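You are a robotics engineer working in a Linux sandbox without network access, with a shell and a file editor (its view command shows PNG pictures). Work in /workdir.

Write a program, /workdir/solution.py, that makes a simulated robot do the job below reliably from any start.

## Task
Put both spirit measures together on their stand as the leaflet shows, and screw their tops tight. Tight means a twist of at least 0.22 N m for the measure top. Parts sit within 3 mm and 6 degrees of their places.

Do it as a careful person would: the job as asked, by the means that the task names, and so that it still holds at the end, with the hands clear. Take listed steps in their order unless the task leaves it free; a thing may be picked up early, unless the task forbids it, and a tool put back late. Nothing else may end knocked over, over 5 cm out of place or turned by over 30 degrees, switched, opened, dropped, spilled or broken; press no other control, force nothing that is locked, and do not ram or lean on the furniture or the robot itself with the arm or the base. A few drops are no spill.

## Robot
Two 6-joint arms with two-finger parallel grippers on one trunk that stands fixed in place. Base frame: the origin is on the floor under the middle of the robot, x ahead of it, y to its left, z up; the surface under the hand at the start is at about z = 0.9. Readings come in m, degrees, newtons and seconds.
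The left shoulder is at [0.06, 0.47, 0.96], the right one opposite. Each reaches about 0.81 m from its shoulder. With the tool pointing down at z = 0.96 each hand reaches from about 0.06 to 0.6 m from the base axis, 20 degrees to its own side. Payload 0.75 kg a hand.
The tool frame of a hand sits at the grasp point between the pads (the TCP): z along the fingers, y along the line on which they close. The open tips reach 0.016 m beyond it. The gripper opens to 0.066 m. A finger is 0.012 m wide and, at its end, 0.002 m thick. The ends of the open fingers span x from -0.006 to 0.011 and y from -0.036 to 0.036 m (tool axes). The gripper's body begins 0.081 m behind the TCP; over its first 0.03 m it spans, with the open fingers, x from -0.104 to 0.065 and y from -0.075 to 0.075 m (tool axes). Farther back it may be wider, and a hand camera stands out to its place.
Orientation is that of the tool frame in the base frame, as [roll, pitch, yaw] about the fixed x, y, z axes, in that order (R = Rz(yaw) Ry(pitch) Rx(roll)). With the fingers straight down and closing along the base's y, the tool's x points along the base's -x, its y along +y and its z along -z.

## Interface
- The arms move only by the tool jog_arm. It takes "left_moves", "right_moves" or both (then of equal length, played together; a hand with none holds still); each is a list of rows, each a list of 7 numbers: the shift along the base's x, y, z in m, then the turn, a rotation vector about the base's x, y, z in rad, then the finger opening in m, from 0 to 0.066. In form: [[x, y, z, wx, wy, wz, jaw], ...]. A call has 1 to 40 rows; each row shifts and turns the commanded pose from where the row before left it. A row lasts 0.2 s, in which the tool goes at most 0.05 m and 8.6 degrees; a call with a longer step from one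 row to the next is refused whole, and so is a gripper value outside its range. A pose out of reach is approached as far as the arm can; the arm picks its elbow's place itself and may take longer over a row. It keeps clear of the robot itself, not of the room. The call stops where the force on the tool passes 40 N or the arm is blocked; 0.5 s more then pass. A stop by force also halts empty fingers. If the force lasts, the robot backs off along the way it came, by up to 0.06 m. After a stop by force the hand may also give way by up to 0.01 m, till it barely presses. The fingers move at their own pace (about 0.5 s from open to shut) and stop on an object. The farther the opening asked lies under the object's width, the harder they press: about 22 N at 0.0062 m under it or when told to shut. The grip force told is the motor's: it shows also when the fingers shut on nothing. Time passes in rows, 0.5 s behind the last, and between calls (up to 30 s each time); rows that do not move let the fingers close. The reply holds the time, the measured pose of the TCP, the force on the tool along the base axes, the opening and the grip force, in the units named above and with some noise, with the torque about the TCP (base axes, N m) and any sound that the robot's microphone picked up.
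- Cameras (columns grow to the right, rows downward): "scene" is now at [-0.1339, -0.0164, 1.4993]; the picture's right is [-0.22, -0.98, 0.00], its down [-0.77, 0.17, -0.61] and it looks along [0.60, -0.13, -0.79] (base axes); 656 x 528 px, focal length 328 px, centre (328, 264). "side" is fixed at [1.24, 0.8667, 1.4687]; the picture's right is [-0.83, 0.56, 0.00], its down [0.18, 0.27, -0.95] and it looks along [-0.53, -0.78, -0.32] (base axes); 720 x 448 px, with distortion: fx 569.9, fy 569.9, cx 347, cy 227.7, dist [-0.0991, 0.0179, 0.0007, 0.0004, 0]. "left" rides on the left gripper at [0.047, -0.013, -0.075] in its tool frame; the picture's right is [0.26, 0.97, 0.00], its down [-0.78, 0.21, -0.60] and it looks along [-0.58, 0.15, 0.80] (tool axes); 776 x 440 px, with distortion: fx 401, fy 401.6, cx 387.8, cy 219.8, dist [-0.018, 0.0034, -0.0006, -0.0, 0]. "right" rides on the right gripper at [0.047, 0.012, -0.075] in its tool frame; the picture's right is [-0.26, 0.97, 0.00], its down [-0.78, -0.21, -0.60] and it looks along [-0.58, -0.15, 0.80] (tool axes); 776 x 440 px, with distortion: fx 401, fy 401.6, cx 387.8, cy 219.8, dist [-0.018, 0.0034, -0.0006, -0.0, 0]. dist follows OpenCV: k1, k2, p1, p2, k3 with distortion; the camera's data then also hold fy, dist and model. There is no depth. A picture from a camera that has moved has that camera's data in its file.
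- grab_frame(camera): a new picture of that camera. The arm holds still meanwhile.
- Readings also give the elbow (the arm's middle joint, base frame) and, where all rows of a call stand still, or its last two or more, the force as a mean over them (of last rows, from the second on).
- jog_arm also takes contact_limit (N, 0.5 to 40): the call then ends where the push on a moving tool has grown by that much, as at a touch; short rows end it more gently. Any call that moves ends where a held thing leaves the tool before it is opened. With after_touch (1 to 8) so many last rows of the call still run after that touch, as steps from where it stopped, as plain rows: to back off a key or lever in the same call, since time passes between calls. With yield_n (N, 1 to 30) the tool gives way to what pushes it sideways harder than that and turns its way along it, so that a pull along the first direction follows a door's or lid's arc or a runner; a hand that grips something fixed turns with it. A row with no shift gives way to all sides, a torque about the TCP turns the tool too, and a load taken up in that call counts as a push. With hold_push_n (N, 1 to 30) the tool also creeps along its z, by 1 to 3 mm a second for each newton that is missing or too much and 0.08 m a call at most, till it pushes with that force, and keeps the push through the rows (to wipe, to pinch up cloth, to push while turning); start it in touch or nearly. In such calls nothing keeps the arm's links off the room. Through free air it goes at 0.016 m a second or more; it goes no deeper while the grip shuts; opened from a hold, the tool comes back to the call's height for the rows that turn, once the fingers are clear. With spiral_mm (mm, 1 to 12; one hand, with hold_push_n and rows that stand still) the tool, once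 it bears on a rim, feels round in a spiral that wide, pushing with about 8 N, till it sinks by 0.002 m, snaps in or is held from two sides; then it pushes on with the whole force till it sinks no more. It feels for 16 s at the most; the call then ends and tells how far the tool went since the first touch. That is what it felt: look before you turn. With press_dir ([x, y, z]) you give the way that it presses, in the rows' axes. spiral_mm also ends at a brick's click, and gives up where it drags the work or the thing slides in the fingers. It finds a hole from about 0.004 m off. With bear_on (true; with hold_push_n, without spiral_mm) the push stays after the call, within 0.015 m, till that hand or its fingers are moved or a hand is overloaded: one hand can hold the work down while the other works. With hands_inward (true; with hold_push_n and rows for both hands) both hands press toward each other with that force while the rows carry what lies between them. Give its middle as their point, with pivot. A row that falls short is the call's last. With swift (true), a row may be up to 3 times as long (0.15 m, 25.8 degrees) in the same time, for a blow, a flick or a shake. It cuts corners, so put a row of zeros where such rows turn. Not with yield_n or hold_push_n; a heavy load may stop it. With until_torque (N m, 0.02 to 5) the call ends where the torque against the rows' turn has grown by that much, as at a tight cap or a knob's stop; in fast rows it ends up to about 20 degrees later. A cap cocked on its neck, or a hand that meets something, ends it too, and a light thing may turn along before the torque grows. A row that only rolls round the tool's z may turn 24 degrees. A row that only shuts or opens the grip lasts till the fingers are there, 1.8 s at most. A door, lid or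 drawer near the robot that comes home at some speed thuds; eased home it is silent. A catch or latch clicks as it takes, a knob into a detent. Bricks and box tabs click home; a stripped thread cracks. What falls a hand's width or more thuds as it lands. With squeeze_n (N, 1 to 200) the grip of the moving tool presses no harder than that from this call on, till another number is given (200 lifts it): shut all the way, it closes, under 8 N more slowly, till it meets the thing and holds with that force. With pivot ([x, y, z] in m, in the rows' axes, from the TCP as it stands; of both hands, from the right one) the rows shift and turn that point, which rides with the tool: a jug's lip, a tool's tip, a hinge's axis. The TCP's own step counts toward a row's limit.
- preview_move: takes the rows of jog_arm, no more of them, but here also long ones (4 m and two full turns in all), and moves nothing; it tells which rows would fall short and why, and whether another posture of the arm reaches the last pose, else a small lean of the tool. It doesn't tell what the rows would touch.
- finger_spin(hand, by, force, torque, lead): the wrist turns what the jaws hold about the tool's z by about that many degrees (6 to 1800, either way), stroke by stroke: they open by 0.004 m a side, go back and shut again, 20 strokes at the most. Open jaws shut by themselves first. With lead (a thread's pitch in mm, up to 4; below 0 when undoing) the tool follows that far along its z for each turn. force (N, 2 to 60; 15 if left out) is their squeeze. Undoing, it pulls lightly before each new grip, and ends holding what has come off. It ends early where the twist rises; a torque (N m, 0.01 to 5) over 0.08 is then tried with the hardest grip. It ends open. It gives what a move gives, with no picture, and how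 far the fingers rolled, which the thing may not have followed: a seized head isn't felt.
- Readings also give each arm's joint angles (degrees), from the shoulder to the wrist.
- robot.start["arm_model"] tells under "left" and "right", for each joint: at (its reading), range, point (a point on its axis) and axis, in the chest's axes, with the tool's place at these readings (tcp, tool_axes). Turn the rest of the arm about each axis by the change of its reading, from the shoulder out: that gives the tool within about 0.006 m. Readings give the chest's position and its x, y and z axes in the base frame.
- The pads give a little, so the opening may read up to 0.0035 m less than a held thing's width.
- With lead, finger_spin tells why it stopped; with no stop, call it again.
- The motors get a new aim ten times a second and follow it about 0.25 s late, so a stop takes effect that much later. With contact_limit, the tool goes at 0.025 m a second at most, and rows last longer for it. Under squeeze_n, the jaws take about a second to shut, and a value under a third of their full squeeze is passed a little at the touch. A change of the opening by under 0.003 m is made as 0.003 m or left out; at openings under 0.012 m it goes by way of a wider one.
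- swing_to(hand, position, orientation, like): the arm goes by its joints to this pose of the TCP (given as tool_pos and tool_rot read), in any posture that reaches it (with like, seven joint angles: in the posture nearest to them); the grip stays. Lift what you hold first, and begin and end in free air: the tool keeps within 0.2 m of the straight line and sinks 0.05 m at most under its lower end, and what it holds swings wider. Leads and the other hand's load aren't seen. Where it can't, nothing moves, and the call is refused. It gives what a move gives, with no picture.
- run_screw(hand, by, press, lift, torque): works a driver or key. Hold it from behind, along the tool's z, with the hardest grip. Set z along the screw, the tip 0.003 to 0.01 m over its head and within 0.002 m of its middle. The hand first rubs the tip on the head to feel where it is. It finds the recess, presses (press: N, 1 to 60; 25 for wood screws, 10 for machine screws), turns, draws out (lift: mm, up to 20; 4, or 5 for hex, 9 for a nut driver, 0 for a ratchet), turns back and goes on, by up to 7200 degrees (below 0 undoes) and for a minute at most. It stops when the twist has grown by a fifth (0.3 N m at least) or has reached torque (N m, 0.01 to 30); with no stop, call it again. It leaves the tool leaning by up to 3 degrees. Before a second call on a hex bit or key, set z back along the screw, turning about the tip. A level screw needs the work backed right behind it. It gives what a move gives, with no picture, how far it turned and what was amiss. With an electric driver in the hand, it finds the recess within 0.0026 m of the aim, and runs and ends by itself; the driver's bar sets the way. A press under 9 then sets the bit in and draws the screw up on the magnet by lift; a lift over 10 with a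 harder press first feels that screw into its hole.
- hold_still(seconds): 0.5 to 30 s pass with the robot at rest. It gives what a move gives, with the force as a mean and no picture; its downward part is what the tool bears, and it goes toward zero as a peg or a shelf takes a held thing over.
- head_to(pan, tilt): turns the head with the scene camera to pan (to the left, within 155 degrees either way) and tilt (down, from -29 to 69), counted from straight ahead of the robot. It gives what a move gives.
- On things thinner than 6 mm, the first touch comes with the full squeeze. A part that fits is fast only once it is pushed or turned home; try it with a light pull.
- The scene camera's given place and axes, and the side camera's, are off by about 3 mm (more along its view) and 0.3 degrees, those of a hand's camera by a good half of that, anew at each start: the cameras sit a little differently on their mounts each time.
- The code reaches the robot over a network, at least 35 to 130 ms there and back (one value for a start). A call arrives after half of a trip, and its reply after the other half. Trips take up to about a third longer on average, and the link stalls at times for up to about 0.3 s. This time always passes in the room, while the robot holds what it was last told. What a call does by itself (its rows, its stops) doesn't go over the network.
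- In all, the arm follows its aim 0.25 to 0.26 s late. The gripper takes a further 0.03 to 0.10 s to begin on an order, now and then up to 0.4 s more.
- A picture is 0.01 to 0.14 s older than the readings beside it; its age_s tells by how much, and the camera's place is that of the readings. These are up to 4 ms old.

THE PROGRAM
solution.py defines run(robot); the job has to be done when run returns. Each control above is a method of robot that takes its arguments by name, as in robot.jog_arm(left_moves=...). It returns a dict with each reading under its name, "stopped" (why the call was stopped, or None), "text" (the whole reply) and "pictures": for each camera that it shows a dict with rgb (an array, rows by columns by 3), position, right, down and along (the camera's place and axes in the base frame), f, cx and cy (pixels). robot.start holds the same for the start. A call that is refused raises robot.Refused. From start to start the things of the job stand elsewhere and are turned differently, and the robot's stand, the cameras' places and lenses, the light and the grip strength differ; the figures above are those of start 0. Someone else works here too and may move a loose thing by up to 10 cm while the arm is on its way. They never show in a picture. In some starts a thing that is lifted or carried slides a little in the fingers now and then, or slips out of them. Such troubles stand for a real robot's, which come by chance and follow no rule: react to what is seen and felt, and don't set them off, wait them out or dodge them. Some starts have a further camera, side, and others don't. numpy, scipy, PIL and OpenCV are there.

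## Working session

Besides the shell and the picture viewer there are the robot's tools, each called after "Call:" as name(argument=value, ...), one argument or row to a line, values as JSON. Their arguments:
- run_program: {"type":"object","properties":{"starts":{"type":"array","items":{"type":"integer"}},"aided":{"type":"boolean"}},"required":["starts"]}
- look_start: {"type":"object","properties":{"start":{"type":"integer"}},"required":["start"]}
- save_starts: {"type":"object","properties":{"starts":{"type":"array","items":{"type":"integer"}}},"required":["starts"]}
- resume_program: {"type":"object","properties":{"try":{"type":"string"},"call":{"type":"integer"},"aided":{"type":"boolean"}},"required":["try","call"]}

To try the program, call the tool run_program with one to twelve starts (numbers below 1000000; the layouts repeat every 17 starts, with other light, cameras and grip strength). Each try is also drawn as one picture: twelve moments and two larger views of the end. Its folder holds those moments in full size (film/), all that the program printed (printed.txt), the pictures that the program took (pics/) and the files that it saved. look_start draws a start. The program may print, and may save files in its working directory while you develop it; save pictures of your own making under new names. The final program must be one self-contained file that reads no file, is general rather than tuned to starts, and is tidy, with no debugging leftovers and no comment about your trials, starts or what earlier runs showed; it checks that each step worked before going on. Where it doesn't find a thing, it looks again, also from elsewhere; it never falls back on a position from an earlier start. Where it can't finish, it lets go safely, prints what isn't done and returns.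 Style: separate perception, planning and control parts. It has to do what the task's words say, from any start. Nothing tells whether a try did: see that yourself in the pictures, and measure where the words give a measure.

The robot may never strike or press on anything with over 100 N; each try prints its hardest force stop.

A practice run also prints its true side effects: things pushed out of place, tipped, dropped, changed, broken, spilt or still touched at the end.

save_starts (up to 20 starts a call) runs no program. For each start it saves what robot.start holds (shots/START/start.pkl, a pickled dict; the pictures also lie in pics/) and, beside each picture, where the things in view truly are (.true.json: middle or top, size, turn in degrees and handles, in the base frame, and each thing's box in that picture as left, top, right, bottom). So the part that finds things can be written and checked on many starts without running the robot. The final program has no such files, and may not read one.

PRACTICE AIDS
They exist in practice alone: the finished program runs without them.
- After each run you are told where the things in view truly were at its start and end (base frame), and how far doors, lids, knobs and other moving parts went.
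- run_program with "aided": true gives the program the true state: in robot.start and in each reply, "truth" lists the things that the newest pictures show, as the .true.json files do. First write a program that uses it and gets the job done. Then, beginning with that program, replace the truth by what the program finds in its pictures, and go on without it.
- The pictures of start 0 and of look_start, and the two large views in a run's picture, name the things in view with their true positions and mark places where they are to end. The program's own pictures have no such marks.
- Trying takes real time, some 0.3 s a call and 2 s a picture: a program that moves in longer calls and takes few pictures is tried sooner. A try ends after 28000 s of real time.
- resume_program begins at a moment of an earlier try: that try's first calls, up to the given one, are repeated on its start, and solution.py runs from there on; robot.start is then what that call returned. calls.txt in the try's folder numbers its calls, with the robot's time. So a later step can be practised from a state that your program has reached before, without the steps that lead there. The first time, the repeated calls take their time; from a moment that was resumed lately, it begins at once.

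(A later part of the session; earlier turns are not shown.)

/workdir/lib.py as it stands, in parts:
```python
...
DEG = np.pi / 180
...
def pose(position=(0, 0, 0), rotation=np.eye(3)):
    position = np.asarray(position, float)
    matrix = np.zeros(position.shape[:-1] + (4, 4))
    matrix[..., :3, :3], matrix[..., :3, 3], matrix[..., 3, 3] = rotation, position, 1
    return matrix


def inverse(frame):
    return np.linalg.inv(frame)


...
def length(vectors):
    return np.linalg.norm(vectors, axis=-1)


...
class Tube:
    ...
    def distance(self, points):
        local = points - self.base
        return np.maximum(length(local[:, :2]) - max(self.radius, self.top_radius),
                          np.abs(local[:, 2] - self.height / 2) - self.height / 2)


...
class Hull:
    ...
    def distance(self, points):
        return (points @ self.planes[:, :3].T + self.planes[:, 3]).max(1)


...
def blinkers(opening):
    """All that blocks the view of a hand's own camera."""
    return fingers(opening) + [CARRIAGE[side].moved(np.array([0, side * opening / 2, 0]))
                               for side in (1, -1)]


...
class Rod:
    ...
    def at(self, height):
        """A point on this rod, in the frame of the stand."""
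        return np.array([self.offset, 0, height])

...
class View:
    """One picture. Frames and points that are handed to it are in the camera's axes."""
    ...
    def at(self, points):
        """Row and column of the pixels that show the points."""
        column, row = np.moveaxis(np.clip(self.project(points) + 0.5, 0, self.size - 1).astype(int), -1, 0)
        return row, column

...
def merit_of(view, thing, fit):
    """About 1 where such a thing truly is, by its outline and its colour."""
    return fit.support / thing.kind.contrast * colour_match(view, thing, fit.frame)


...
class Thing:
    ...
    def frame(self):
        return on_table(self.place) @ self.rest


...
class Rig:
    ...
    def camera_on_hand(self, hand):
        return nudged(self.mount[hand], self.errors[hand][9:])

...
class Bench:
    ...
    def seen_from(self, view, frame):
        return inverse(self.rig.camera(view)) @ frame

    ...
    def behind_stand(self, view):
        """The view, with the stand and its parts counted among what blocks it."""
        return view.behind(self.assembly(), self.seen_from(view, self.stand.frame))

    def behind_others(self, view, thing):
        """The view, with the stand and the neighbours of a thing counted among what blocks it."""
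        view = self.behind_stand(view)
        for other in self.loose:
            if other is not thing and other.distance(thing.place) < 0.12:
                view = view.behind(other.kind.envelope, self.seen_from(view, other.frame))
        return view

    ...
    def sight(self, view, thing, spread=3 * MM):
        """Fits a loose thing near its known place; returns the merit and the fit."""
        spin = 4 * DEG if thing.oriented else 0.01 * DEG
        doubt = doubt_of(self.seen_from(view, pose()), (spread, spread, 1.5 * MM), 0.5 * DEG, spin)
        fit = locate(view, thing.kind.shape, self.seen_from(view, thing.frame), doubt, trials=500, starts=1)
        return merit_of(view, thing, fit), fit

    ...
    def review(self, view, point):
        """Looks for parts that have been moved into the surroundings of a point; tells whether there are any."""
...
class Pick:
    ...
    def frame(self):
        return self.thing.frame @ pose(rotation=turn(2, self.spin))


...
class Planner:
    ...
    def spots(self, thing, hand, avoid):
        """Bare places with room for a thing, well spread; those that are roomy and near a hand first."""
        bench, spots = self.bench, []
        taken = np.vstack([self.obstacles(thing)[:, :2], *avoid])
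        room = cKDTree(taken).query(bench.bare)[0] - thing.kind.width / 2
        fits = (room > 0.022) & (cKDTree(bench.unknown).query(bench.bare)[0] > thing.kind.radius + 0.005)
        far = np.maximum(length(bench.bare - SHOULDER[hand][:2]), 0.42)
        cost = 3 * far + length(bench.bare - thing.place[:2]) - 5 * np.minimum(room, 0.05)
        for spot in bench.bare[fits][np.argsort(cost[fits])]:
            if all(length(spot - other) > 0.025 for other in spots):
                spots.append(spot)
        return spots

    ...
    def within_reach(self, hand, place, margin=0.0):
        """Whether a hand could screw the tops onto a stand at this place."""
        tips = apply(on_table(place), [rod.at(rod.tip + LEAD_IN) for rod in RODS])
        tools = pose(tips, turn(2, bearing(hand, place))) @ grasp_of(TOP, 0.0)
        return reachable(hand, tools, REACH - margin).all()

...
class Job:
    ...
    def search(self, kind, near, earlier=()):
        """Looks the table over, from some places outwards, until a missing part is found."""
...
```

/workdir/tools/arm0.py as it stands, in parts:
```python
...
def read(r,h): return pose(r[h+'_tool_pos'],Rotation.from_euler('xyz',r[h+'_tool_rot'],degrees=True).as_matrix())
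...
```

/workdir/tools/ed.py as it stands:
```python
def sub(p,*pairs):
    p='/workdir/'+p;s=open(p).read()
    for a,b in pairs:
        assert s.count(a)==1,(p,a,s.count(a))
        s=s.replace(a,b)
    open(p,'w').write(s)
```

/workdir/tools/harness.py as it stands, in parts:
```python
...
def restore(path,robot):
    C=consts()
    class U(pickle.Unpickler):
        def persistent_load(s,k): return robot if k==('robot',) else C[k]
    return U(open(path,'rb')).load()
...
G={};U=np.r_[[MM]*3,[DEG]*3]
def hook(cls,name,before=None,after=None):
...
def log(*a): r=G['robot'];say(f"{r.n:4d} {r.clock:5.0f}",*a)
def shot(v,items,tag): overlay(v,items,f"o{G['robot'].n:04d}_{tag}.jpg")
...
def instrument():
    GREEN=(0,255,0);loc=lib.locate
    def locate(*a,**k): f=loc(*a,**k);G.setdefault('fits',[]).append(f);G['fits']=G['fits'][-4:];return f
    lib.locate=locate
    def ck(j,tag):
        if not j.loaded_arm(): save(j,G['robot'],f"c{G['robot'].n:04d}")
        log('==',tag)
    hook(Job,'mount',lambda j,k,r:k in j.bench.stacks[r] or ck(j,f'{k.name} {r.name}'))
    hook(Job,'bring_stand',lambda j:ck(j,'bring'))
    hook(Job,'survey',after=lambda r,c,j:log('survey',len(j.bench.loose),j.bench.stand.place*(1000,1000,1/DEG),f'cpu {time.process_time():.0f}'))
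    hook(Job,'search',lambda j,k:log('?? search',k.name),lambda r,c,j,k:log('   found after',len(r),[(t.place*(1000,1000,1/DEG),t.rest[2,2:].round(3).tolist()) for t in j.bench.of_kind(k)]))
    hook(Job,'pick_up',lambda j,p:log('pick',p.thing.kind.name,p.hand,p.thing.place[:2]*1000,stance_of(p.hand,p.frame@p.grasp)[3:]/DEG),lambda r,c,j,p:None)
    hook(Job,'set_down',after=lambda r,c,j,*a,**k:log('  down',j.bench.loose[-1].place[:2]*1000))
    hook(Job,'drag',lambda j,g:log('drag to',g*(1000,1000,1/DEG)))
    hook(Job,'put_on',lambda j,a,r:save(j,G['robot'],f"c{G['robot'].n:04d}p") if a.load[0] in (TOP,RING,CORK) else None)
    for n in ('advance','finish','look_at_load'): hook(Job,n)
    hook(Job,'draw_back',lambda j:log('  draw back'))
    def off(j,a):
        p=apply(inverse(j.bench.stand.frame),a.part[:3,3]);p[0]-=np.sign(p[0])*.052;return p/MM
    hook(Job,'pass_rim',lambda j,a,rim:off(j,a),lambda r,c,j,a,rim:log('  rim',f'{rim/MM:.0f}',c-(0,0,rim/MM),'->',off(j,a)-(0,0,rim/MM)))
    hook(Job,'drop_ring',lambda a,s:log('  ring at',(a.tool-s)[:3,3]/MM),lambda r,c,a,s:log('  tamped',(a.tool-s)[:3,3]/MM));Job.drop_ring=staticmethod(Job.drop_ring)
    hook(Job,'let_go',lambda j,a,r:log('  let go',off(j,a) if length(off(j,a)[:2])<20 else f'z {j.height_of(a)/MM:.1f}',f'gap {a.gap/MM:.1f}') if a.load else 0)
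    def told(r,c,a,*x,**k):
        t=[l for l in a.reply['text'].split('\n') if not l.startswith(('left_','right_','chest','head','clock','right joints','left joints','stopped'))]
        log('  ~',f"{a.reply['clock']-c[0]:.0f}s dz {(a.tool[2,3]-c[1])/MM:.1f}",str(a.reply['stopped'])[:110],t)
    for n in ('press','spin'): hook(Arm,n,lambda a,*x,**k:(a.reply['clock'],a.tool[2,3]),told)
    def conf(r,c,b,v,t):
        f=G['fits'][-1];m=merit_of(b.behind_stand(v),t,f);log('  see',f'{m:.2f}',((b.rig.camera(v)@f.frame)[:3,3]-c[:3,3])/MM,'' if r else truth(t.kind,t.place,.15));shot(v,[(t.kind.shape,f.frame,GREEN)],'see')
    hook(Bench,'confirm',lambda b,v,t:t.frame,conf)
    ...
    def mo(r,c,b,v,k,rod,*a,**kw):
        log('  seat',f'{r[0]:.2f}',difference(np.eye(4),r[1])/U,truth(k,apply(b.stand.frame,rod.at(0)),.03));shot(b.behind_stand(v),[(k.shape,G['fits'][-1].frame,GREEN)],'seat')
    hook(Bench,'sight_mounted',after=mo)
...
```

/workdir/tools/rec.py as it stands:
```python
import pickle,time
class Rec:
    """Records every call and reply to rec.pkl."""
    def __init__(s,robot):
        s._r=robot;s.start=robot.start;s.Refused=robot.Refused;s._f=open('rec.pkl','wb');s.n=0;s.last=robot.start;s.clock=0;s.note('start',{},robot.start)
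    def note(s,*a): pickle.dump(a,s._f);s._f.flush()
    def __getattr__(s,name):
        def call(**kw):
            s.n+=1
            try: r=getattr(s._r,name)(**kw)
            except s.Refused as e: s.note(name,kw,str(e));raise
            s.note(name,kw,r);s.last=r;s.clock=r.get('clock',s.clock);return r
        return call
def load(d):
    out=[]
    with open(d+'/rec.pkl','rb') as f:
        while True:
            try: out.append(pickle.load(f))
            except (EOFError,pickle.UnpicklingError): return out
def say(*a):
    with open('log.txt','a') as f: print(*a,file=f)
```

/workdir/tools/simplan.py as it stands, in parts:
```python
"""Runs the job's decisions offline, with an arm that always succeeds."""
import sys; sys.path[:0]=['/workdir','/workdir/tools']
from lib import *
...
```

View /workdir/view/m.png

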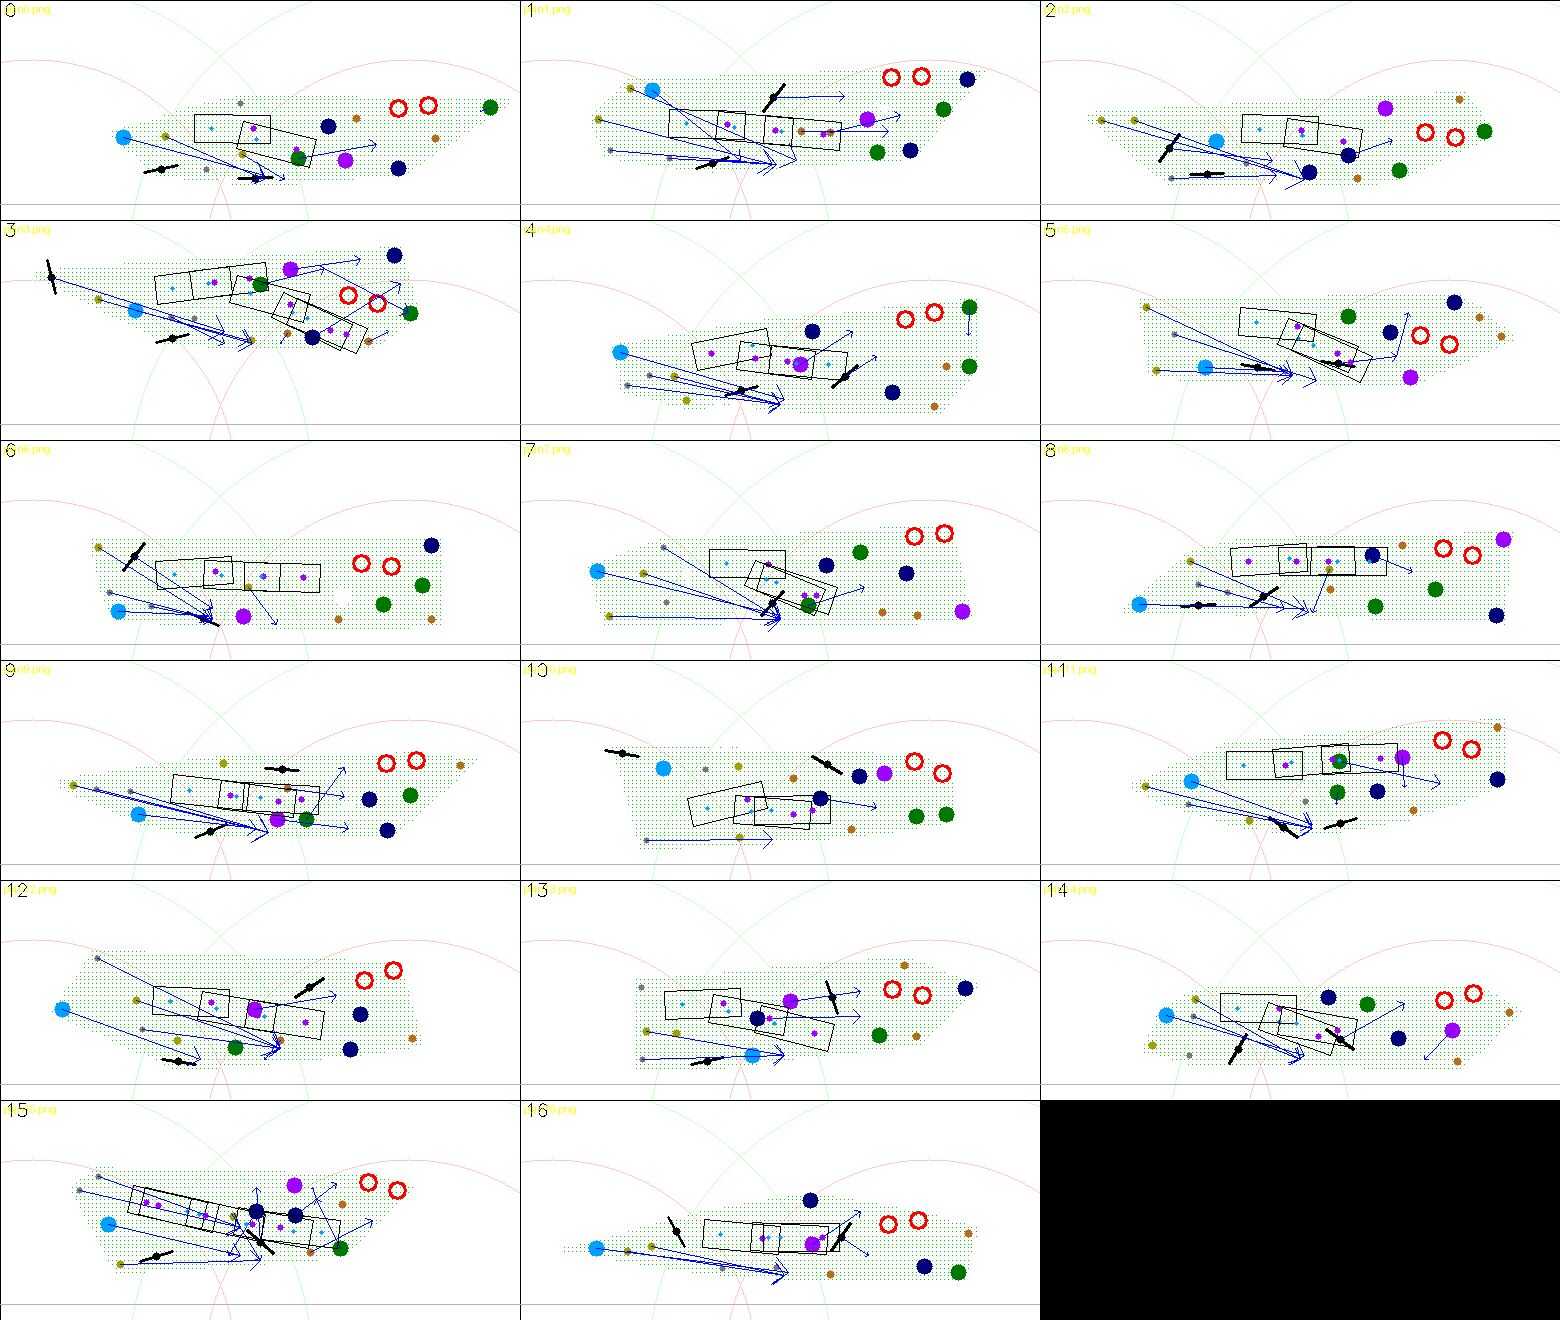

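```bash
cd /workdir; ls runs/028_start102 | grep -v '^o0\|\.ck' | tr '\n' ' '; cat > /tmp/e3.py <<'E'
import sys; sys.path.insert(0,'/workdir/tools')
from ed import sub
sub('src/e_plan.py',
 ('''        fits = (room > 0.022) & (cKDTree(bench.unknown).query(bench.bare)[0] > thing.kind.radius + 0.005)
''','''        inland = cKDTree(bench.unknown).query(bench.bare)[0] - thing.kind.radius
        fits = (room > 0.022) & (inland > 0.005)
'''),
 (' - 5 * np.minimum(room, 0.05)\n',' - 5 * np.minimum(room, 0.05) - 6 * np.minimum(inland, 0.025)\n'))
sub('tools/harness.py',
 ("lambda j,k:log('?? search',k.name),lambda r,c,j,k:log(","lambda j,k,*a:log('?? search',k.name),lambda r,c,j,k,*a:log("),
 ("    hook(Job,'drag',lambda j,g:log('drag to',g*(1000,1000,1/DEG)))\n","    hook(Job,'drag',lambda j,r,h,w,s:log('drag',h,r.name,s*1000) or j.bench.stand.place.copy(),lambda r,c,j,*a:log('  dragged',(j.bench.stand.place-c)*(1000,1000,1/DEG)))\n    hook(Bench,'review',after=lambda r,c,b,v,p:r and (log('!! review: moved near',p[:2]*1000),shot(v,[(t.kind.shape,b.seen_from(v,t.frame),GREEN) for t in b.loose],'review')))\n    hook(Arm,'accept',lambda a,r,*x:r['stopped'] and not x[0] and log('!! stop',r['stopped'][:100]) if x else 0)\n"),
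 ("hook(Job,'bring_stand',lambda j:ck(j,'bring'))","hook(Job,'bring_stand',lambda j:j.planner.within_reach(j.main,j.bench.stand.place,.003) or ck(j,'bring'))"),
 ("for n in ('advance','finish','look_at_load')","for n in ('advance','finish','look_at_load','shift_stand')"),
 ("m=merit_of(b.behind_stand(v),t,f)","m=f.support/t.kind.contrast"),
 ("shot(b.behind_stand(v),[(k.shape,G['fits'][-1].frame,GREEN)],'seat')","shot(b.behind_stand(v),[(k.shape,b.seen_from(v,b.stand.frame@pose(rod.at(rod.seats[k])))@r[1],GREEN)],'seat')"))
s=open('/workdir/tools/harness.py').read()
s='\n'.join(l for l in s.split('\n') if "'drop_ring'" not in l)
open('/workdir/tools/harness.py','w').write(s)
E
python3 /tmp/e3.py; sh tools/build.sh; cat > /tmp/t1.py <<'E'
import os; os.environ['OMP_NUM_THREADS']='1'
import sys,glob,time,re; sys.path[:0]=['/workdir','/workdir/tools']
from lib import *
import harness
from rec import load
np.set_printoptions(precision=1,suppress=True,linewidth=220)
def view(R,i,rig):
    k,r=R[i][1:];h=k['camera'];j=max(n for n in range(i) if h+'_finger_gap' in R[n][2]);g=R[j][2][h+'_finger_gap']
    v=View(r['pictures'][h],h,g);v.blockers.append((blinkers(g),inverse(rig.camera_on_hand(h))));return v
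yes,no,cpu=[],[],[]
for d in sys.argv[1:]:
    D='runs/028_start'+d;R=load(D);L=open(D+'/log.txt').read().split('\n');cks=sorted(int(f[-7:-3]) for f in glob.glob(D+'/c????.ck'))
    for n,l in enumerate(L):
        if ' see ' not in l: continue
        i=int(l.split()[0]);ck=max(c for c in cks if c<i);b=harness.restore(f'{D}/c{ck:04d}.ck',None).bench;b.span=.6
        m=re.search(r'pick (\w+ ?\w*) (left|right) \[ *(\S+) +(\S+?) *\]',L[n-1])
        if not m: continue
        p=np.array([float(m[3]),float(m[4])])/1000;T=[t for t in b.loose if t.kind.name==m[1] and t.distance(p)<.004]
        if not T: continue
        t=T[0];v=view(R,i,b.rig);f=b.sight(b.behind_others(v,t),t)[1];yes.append((round(f.support/t.kind.contrast,2),round(f.share,2),d,i,t.kind.name))
        c=time.process_time();before={x:x.place.copy() for x in b.loose};ch=b.review(v,t.place);cpu.append(time.process_time()-c)
        if ch: print('review',d,i,[(x.kind.name,before[x]*1000,x.place*1000) for x in b.loose if length(x.place-before[x])>0])
        for sh in ((.02,0),(0,.02),(-.045,0),(0,-.05)):
            o=t.place;t.place=o+(*sh,0);f=b.sight(b.behind_others(v,t),t)[1];t.place=o
            if f.share>.3: no.append((round(f.support/t.kind.contrast,2),d,i,t.kind.name,sh))
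print(len(yes),sorted(yes)[:6]);print(len(no),sorted(no)[-6:],np.mean(cpu))
E
python3 /tmp/t1.py 102 103 104 105 106 108 & python3 /tmp/t1.py 109 110 111 112 113; wait
```

```text
calls.txt film film.png log.txt pics printed.txt rec.pkl solution.py review 103 87 [('cork collar', array([ 389.2, -226.4,    0. ]), array([ 443. , -238.9,    0.1]))]
review 108 133 [('short chamber', array([289.5, 254. ,  -0.2]), array([365.6, 199.9,  -0. ]))]
review 108 176 [('short chamber', array([289.4, 254.1,  -0.2]), array([366.2, 177.2,   0.1]))]
review 108 202 [('short chamber', array([289.4, 254.1,  -0.2]), array([365.7, 178.2,   0. ]))]
46 [(0.76, np.float64(1.0), '102', 87, 'measure top'), (0.77, np.float64(1.0), '103', 147, 'push bar'), (0.78, np.float64(1.0), '102', 73, 'measure top'), (0.8, np.float64(1.0), '106', 32, 'push bar'), (0.83, np.float64(1.0), '104', 32, 'push bar'), (0.83, np.float64(1.0), '105', 32, 'push bar')]
176 [(0.63, '103', 195, 'spring', (0, 0.02)), (0.65, '105', 105, 'spring', (0, 0.02)), (0.68, '104', 32, 'push bar', (0, 0.02)), (0.71, '105', 75, 'spring', (0.02, 0)), (0.78, '108', 176, 'spring', (0.02, 0)), (1.0, '105', 75, 'spring', (0, -0.05))] 0.4864596728478262
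review 111 125 [('push bar', array([ 445.6, -155.5, 1499.3]), array([ 461.7, -201.1, 1217.6]))]
review 113 93 [('measure top', array([ 465.7, -198.4,   -0. ]), array([ 470.2, -272.2,   -0.2]))]
44 [(0.73, np.float64(1.0), '113', 79, 'measure top'), (0.74, np.float64(1.0), '111', 32, 'push bar'), (0.75, np.float64(1.0), '113', 36, 'push bar'), (0.77, np.float64(1.0), '110', 32, 'push bar'), (0.79, np.float64(1.0), '109', 57, 'measure top'), (0.82, np.float64(1.0), '111', 55, 'measure top')]
171 [(0.62, '111', 197, 'push bar', (0, 0.02)), (0.64, '111', 69, 'tall chamber', (0, 0.02)), (0.64, '113', 36, 'push bar', (0, 0.02)), (0.7, '113', 202, 'spring', (0, 0.02)), (0.72, '109', 181, 'spring', (0, 0.02)), (0.73, '109', 207, 'spring', (0, 0.02))] 0.6142100140681817
```

```bash
cd /workdir; cat solution.py; wc -l src/*.py lib.py
```

```text
import os; os.environ['OMP_NUM_THREADS']=os.environ['OPENBLAS_NUM_THREADS']='1'
import sys; sys.path[:0]=['/workdir','/workdir/tools']
import harness,lib
lib.cv2.setNumThreads(1)
def run(robot): lib.ATTEMPTS=6;harness.main(robot)
   251 src/a_geometry.py
   131 src/b_models.py
   267 src/c_vision.py
   148 src/d_world.py
   267 src/d_world2.py
   442 src/e_plan.py
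   118 src/f_arm.py
   454 src/g_job.py
  2078 lib.py
  4156 total
tools/replay.py runs/DIR N = open-loop replay of recorded replies through present lib (log in /tmp/rp)
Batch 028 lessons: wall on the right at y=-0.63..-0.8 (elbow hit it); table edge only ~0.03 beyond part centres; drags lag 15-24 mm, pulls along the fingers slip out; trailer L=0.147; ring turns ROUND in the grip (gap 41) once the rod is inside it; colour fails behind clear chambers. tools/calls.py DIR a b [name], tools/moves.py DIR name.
```

```bash
cd /workdir; cat src/g_job.py
```

```text
SQUEEZE = 18                    # newtons
TIGHT = 0.32                    # newton metres, with some room over what the task asks
THREAD_PITCH = 1.0              # millimetres
STROKE = 140 * DEG              # the wrist's roll to either side while it turns a top
SETBACKS = 6                    # that are put up with in one piece of work
STEPS = 30                      # that one piece of work may take


class Job:
    """The steps of the work, each with its checks."""

    def __init__(self, robot):
        self.robot = robot
        self.rig = Rig(robot.start)
        self.bench = Bench(self.rig)
        self.planner = Planner(self.bench)
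        self.arms = {hand: Arm(robot, self.rig, hand) for hand in HANDS}
        self.main = None
        self.last_seen = {}     # where to begin the search for a kind of part that is missing
        self.tight = set()      # the rods whose tops have been screwed tight

    def work(self):
        self.survey()
        far_rod = self.planner.far_rod(self.main)
        if self.planner.mounters(BAR, far_rod):     # the other hand may not reach that rod later on
            with suppress(Stuck):
                self.mount(BAR, far_rod)
        for kind, rod in LEAFLET:
            if kind is BAR or (kind, rod) == (SPRING, RODS[0]):     # springs cover what the stand is drawn by
                self.bring_stand()
            self.mount(kind, rod)

    def persist(self, done, step, what):
        """Takes a step again and again until the work is done, drawing back after each setback."""
        setbacks = 0
        for _ in range(STEPS):
            self.planner.unrest = setbacks
            if done():
                return
            if setbacks > SETBACKS:
                break
            try:
                step()
            except Setback:
                setbacks += 1
                self.draw_back()
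        raise Stuck(what)

    # ---- getting about

    def travel(self, hand, goal, opening=None, rest=1):
        """Takes a hand to a pose, with the other one out of its way."""
        arm = self.arms[hand]
        for other in self.arms.values():
            if other is not arm:
                self.park(other)
        self.glide(arm, goal, opening, rest)
        return arm

    def glide(self, arm, goal, opening, rest):
        width = arm.gap if arm.load else max(arm.gap, opening or 0)
        arm.opening = opening or arm.opening
        arm.follow(self.planner.route(arm.hand, arm.tool, goal, width, arm.load), rest)

    def park(self, arm):
        if not arm.parked:
            self.glide(arm, parking(arm.hand), None, 0)
            arm.parked = True

    def draw_back(self):
        """Lifts the working hand straight out of whatever it is in, and notes if it has lost its load."""
        for arm in self.arms.values():
            if not arm.parked:
                arm.set_fingers(arm.opening if arm.load else max(arm.opening, 0.03))
                if arm.load and not self.grips(arm, arm.load[0]):
                    self.lose_load(arm)
                course, distance, height, yaw, tilt = stance_of(arm.hand, arm.tool)
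                high = drawn_in(arm.hand, np.array([course, distance, max(height, 1.09), yaw, tilt]))
                with suppress(Setback):
                    arm.move(tool_of(arm.hand, high), 0.012)

    # ---- looking

    def look_over_scene(self):
        for arm in self.arms.values():
            self.park(arm)
        for pan, tilt in ((0, 48), (20, 42), (-20, 54)):
            self.robot.head_to(pan=pan, tilt=tilt)
            if self.bench.find_stand(View(self.robot.grab_frame(camera="scene")["pictures"]["scene"])):
                return
        raise Stuck("the stand is not to be seen")

    def survey(self):
        """Finds the stand and the parts, and learns from the same pictures how the arms truly stand."""
        bench = self.bench
        self.look_over_scene()
        views = {hand: [self.travel(hand, tool, rest=2).look() for tool in self.planner.first_looks(hand)]
                 for hand in HANDS}
        of_stand = [view for hand in HANDS for view in views[hand][:2]]
        for _ in range(2):
            self.rig.sightings = []
            for view in of_stand:
                bench.learn_fingers(view)
                bench.learn_arm(view)
            if not bench.face_stand(of_stand):
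                break
        views, depth = sum(views.values(), []), bench.stand.place[0]
        bench.discover(views, (depth - 0.2, -0.78), (depth + 0.2, 0.78))
        bench.discover(views, (depth - 0.2, -0.78), (depth + 0.2, 0.78))
        self.main = self.planner.main_hand()

        def step():
            near = [thing.place[:2] for thing in bench.loose + [bench.stand]]
            views.extend(self.search(next(filter(bench.missing, PARTS)), near, views))

        self.persist(lambda: not any(map(bench.missing, PARTS)), step, "not all parts are to be found")
        bench.chart(views)

    def search(self, kind, near, earlier=()):
        """Looks the table over, from some places outwards, until a missing part is found."""
        bench, views = self.bench, []
        points = self.planner.search_points(near, earlier)
        low, high = points.min(0)[:2] - 0.03, points.max(0)[:2] + 0.03
        while len(points) and bench.missing(kind):
            hands = sorted(HANDS, key=lambda hand: length(points[0] - SHOULDER[hand]))
            looks = ((hand, tool) for hand in hands for tool in self.planner.lookouts(hand, points[0], 0.05))
            hand, tool = next(looks, (None, None))
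            points = points[length(points - points[0]) > 0.045]
            if hand:
                views.append(self.travel(hand, tool, FULL_OPENING).look())
                bench.discover(views[-1:], low, high)
                points = points[~bench.covers(views[-1], points)]
        if bench.missing(kind):
            raise Setback(f"a {kind.name} is not to be found")
        return views

    def search_again(self, kind):
        self.search(kind, [self.last_seen.get(kind, self.bench.stand.place)[:2]])

    def views_of_stand(self, hand, rod=None):
        """Pictures of the stand from one side after another, each of which has renewed its place."""
        for again in (False, True):
            middle = apply(self.bench.stand.frame, (rod.offset / 2 if rod else 0, 0, 0.065))
            seen = False
            for tool in self.planner.lookouts(hand, middle, 0.16):
                view = self.travel(hand, tool, FULL_OPENING, 2).look()
                if self.bench.track_stand(view):
                    seen = True
                    yield view
            if seen or again:
                return
            self.look_over_scene()

    def look_at_stand(self, hand):
        view = next(self.views_of_stand(hand), None)
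        if view is None:
            raise Setback("the stand is not where it was")
        return view

    def watch_out(self, view, point):
        if self.bench.review(view, point):
            raise Setback("something has been moved near the hand")

    # ---- handling parts

    @staticmethod
    def grips(arm, kind):
        return kind.width * kind.squash - 5 * MM < arm.gap < kind.girth + 2.5 * MM

    def lose_load(self, arm):
        self.last_seen[arm.load[0]] = arm.part[:3, 3]
        arm.load, arm.opening = (), max(arm.gap, 0.03)

    def look_at_load(self, arm):
        """Sees how the part now sits in the fingers; returns the picture, with the part as a blocker."""
        kind, view = arm.load[0], arm.look()
        held = self.bench.sight_held(view, *arm.load) if self.grips(arm, kind) else None
        if held is None:
            self.lose_load(arm)
            raise Setback("the part is gone from the fingers")
        arm.load = kind, held
        return view.behind(kind.envelope, inverse(self.rig.camera_on_hand(arm.hand)) @ held)

    def pick_up(self, pick):
        thing, kind = pick.thing, pick.thing.kind
        self.last_seen[kind] = thing.place
        for near in (False, True):
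            above = raised(pick.frame @ pick.grasp, kind.height + LEAD_IN)
            arm = self.travel(pick.hand, *((above, opening_for(kind)) if near else (pick.hover, FULL_OPENING)), 2)
            view = arm.look()
            self.watch_out(view, thing.place)
            if not self.bench.confirm(view, thing):
                raise Setback("the part is not where it was")
        tool = pick.frame @ pick.grasp
        arm.move(raised(tool, 6 * MM), 0.01, 2)
        arm.settle(raised(tool, 6 * MM), PAD, 2 * MM, 2)
        arm.move(tool, 0.003, 2)
        arm.settle(tool, PAD, 1.2 * MM, 2)
        arm.set_fingers(0.0, squeeze_n=SQUEEZE)
        if kind is RING:
            arm.jog([np.zeros(6)] * 5)      # it takes a while to give
        if not self.grips(arm, kind):
            arm.set_fingers(opening_for(kind))
            raise Setback("the fingers have missed the part")
        held = inverse(arm.tool) @ pick.frame
        arm.load = kind, shifted(held, (0, -apply(held, (0, 0, kind.grip[0] * MM))[1], 0))
        self.bench.loose.remove(thing)
        arm.move(raised(arm.tool, thing.lift), 0.012)
        self.look_at_load(arm)
        return arm

    def let_go(self, arm, rise):
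        arm.set_fingers(max(arm.load[0].width if arm.load else 0, arm.gap) + 0.012)
        arm.load = ()
        arm.move(raised(arm.tool, rise), 0.015, 0)

    def set_down(self, arm, spots):
        """Stands the held part on the first of some spots that the hand can get to."""
        kind = arm.load[0]
        frames = (self.planner.setting_down(arm.hand, *arm.load, spot) for spot in spots)
        frame = next((frame for frame in frames if frame is not None), None)
        if frame is None:
            raise Stuck(f"there is no room to set a {kind.name} down")
        self.travel(arm.hand, raised(frame, 0.03) @ inverse(arm.load[1]))
        self.watch_out(self.look_at_load(arm), frame[:3, 3])
        arm.move(raised(frame, 0.005) @ inverse(arm.load[1]), 0.01, 2)
        arm.move(raised(arm.tool, TABLE - 0.5 * MM - arm.part[2, 3]), 0.003, 2)
        place = place_of(arm.part)
        self.bench.loose.append(Thing(kind, place, UPRIGHT))
        self.let_go(arm, kind.height + LEAD_IN)

    def put_aside(self, arm):
        thing = Thing(arm.load[0], place_of(arm.part), UPRIGHT)
        self.set_down(arm, self.planner.spots(thing, arm.hand, ()))

    def ferry(self, things, hand, useful, avoid=()):
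        """Moves one of some things to a spot where it is of use; tells whether there was such a move."""
        for thing in things:
            move = self.planner.ferry(thing, hand, useful, avoid)
            if move:
                pick, spot = move
                self.set_down(self.pick_up(pick), [spot] + self.planner.spots(thing, hand, avoid))
                return True
        return False

    def make_room(self, thing, room=0.13, avoid=()):
        """Moves a neighbour away from a thing that is hemmed in; tells whether there was such a move."""
        near = [other for other in self.bench.loose if other is not thing and other.distance(thing.place) < room]

        def away(other):
            return other.distance(thing.place) > room and next(self.planner.picks(other), None)

        return self.ferry(sorted(near, key=lambda other: other.distance(thing.place)), self.main, away, avoid)

    def loaded_arm(self):
        return next((arm for arm in self.arms.values() if arm.load), None)

    # ---- the stand

    def bring_stand(self):
        """Slides the stand to where the main hand can stand upright over both rods."""
        self.persist(lambda: self.planner.within_reach(self.main, self.bench.stand.place, 0.003), self.shift_stand,
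                     "the stand cannot be brought within reach")

    def shift_stand(self):
        """Does the next thing that brings the stand nearer: clears its way, or draws it along."""
        planner, bench = self.planner, self.bench
        if self.loaded_arm():
            return self.put_aside(self.loaded_arm())
        if any(map(bench.missing, PARTS)):
            return self.search_again(next(filter(bench.missing, PARTS)))
        haul = planner.haul(self.main)
        if haul is None:
            raise Stuck("there is no room for the stand within reach")

        def aside(thing):
            return thing not in planner.in_the_way(haul) and next(planner.picks(thing), None)

        avoid, pull = [haul.sweep(0.012)], planner.pull(haul.rod, haul.shift)
        if self.ferry(planner.in_the_way(haul), self.main, aside, avoid):
            return None
        if pull:
            return self.drag(haul.rod, *pull)
        if not self.make_room(Thing(STAND, apply(bench.stand.frame, haul.rod.at(0)), UPRIGHT), 0.17, avoid):
            raise Stuck("there is no way to take hold of the stand")

    def drag(self, rod, hand, way_in, shift):
        before = self.bench.stand.place.copy()
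        self.watch_out(self.look_at_stand(hand), apply(self.bench.stand.frame, rod.at(0)) + shift / 2)
        if length(self.bench.stand.place - before) > 0.006:
            return
        arm = self.travel(hand, way_in[0], 0.03)
        arm.follow([step for a, b in zip(way_in, way_in[1:]) for step in between(a, b, 0.012)[1:]], 2)
        arm.set_fingers(0.0, squeeze_n=200)
        start, lead, gripped = arm.tool, arm.lead, self.grips(arm, STAND)
        with suppress(Setback):     # if the rod slips out, the picture afterwards tells how far it came
            for _ in range(3 * gripped):
                if length(arm.tool[:2, 3] - shifted(start, shift)[:2, 3]) > 4 * MM:
                    arm.move(shifted(start, shift), 0.008, 2)
            arm.ease(lead)
        gone = (arm.tool - start)[:3, 3] * (1, 1, 0)
        self.bench.dragged(rod, gone[:2])
        arm.set_fingers(0.03)
        arm.follow([shifted(step, gone) for step in way_in[::-1]])
        self.look_at_stand(hand)
        if length(self.bench.stand.place[:2] - before[:2]) < 0.2 * length(shift):
            raise Setback("the stand has not come along")

    # ---- putting together

    def mount(self, kind, rod):
        self.persist(lambda: kind in self.bench.stacks[rod], lambda: self.advance(kind, rod),
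                     f"the {kind.name} does not go onto the {rod.name} rod")

    def advance(self, kind, rod):
        """Does the next thing that brings a part of this kind nearer to its seat."""
        planner, bench = self.planner, self.bench
        if self.loaded_arm():
            return self.put_on(self.loaded_arm(), rod)
        if bench.missing(kind):
            return self.account_for(kind, rod)
        things = [thing for thing in bench.of_kind(kind) if thing.rod] or bench.of_kind(kind)
        things.sort(key=lambda thing: thing.distance(bench.stand.place))
        picks = [pick for pick in (planner.direct(thing, rod) for thing in things) if pick]
        if picks:
            pick = min(picks, key=lambda pick: pick.cost)
            if not any(s.hand == pick.hand and s.thing is bench.stand for s in self.rig.sightings):
                self.look_at_stand(pick.hand)
            return self.put_on(self.pick_up(pick), rod)
        hands = sorted(planner.mounters(kind, rod), key=lambda hand: hand != self.main)
        if not (any(self.ferry(things, hand, lambda thing: planner.direct(thing, rod)) for hand in hands)
                or any(self.make_room(thing) for thing in things)):
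            raise Stuck(f"no {kind.name} can be brought to the {rod.name} rod")

    def put_on(self, arm, rod):
        planner, kind = self.planner, arm.load[0]
        plan = planner.mounting(arm.hand, *arm.load, rod)
        if plan:
            self.travel(arm.hand, plan.hover, rest=2)
            in_place = self.bench.stand_in_place(self.look_at_load(arm))
            plan = planner.mounting(arm.hand, *arm.load, rod) if in_place else None
        if plan is None:
            return self.start_over(arm)

        def tool_at(height):
            return planner.over_rod(rod, height, plan.spin) @ inverse(arm.load[1])

        clear = tool_at(rod.summit(kind) + LEAD_IN)
        self.travel(arm.hand, clear)
        for rim in rod.rims(kind):
            over = tool_at(rim + (6 if kind is RING else 4) * MM)
            arm.move(over, 0.008, 2)
            arm.settle(over, arm.load[1][:3, 3], 0.7 * MM)
            if not self.pass_rim(arm, rim):
                arm.move(clear, 0.008)
                return self.start_over(arm)
        self.last_seen[kind] = arm.part[:3, 3]
        if kind is TOP:
            arm.set_fingers(FULL_OPENING)
            arm.load = ()
            return self.screw_on(arm, rod)
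        self.lower(arm, plan.release)
        self.let_go(arm, clear[2, 3] - arm.tool[2, 3])

    def start_over(self, arm):
        """Sets the part down, to look at the stand with a free view and to take a new grip."""
        self.put_aside(arm)
        self.look_at_stand(arm.hand)
        raise Setback("the part could not be put on as it was held")

    @staticmethod
    def height_of(arm):
        return arm.part[2, 3] - TABLE

    def sink_to(self, arm, height, pace):
        arm.move(raised(arm.tool, height - self.height_of(arm)), pace, 2)

    def pass_rim(self, arm, rim):
        """Lowers the part over an edge; if it catches, the hand feels for the bore. Tells whether it is past."""
        self.sink_to(arm, rim - 9 * MM, 0.003)
        if self.height_of(arm) > rim - 3 * MM:
            arm.press(4, spiral_mm=3)
        return self.height_of(arm) < rim - 3 * MM

    def lower(self, arm, height):
        for depth, slack, pace in ((0.5 * MM, MM, 0.008), (3 * MM, 3 * MM, 0.003)):
            if self.height_of(arm) > height + slack:
                self.sink_to(arm, height - depth, pace)

    def screw_on(self, arm, rod, from_afar=False):
        """Turns the top stroke by stroke, until the full twist hardly moves it any more."""
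        tight = False
        for _ in range(10):
            seat = apply(self.bench.stand.frame, rod.at(rod.seats[TOP] + MM))
            tool = pose(seat, turn(2, bearing(arm.hand, seat) + (20 * DEG if tight else STROKE))) @ grasp_of(TOP, 0.0)
            if from_afar or tight:
                self.travel(arm.hand, raised(tool, 0.04), FULL_OPENING)
                arm.move(raised(tool, 6 * MM), 0.01, 2)
            else:
                arm.follow(swivel(arm.hand, arm.tool, tool), 2)
            arm.move(tool, 0.003, 2)
            arm.settle(tool, PAD * (0, 0, 1), MM, 3)
            rolled, tight = arm.spin(max(STROKE - arm.joints[5], 30 * DEG), TIGHT, THREAD_PITCH)
            from_afar = False
            if tight:
                arm.move(raised(arm.tool, 0.04), 0.012)
                if rolled < 25 * DEG:
                    return self.tight.add(rod)
                self.look_at_stand(arm.hand)    # the twist may have shifted it
        raise Setback("the top does not come tight")

    def account_for(self, kind, rod):
        """Finds a part that has left the hand: on its seat, stuck above it, or somewhere on the table."""
        bench, point = self.bench, apply(self.bench.stand.frame, rod.at(0))
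        frames = []
        if length(self.last_seen.get(kind, point)[:2] - point[:2]) < 0.03:
            hand = next((hand for hand, arm in self.arms.items() if not arm.parked), self.main)
            for view in self.views_of_stand(hand, rod):
                merit, frame = bench.sight_mounted(view, kind, rod)
                frames += [frame] * (merit > 0.6)
                if merit > 0.6 and seated(kind, frame) and (kind is not TOP or rod in self.tight):
                    return bench.stacks[rod].append(kind)
                if len(frames) == 2:
                    break
        if not frames:
            self.search_again(kind)
        elif kind is TOP:
            self.screw_on(self.arms[self.main], rod, from_afar=True)
        else:
            bench.note_stuck(kind, rod, frames[-1])
            raise Setback("the part is not on its seat")

    def finish(self):
        """Sets down what is still held and takes the hands away."""
        for _ in range(3):
            try:
                if self.loaded_arm():
                    self.put_aside(self.loaded_arm())
                for arm in self.arms.values():
                    self.park(arm)
                return
            except (Setback, Stuck):
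                self.draw_back()


def run(robot):
    job = Job(robot)
    try:
        job.work()
    except (Setback, Stuck, robot.Refused) as reason:
        print("Cannot finish:", reason)
    job.finish()
    undone = [f"{kind.name} on the {rod.name} rod" for kind, rod in LEAFLET if kind not in job.bench.stacks[rod]]
    print("Not done: " + ", ".join(undone) if undone else "Both measures are put together and their tops are tight.")
```

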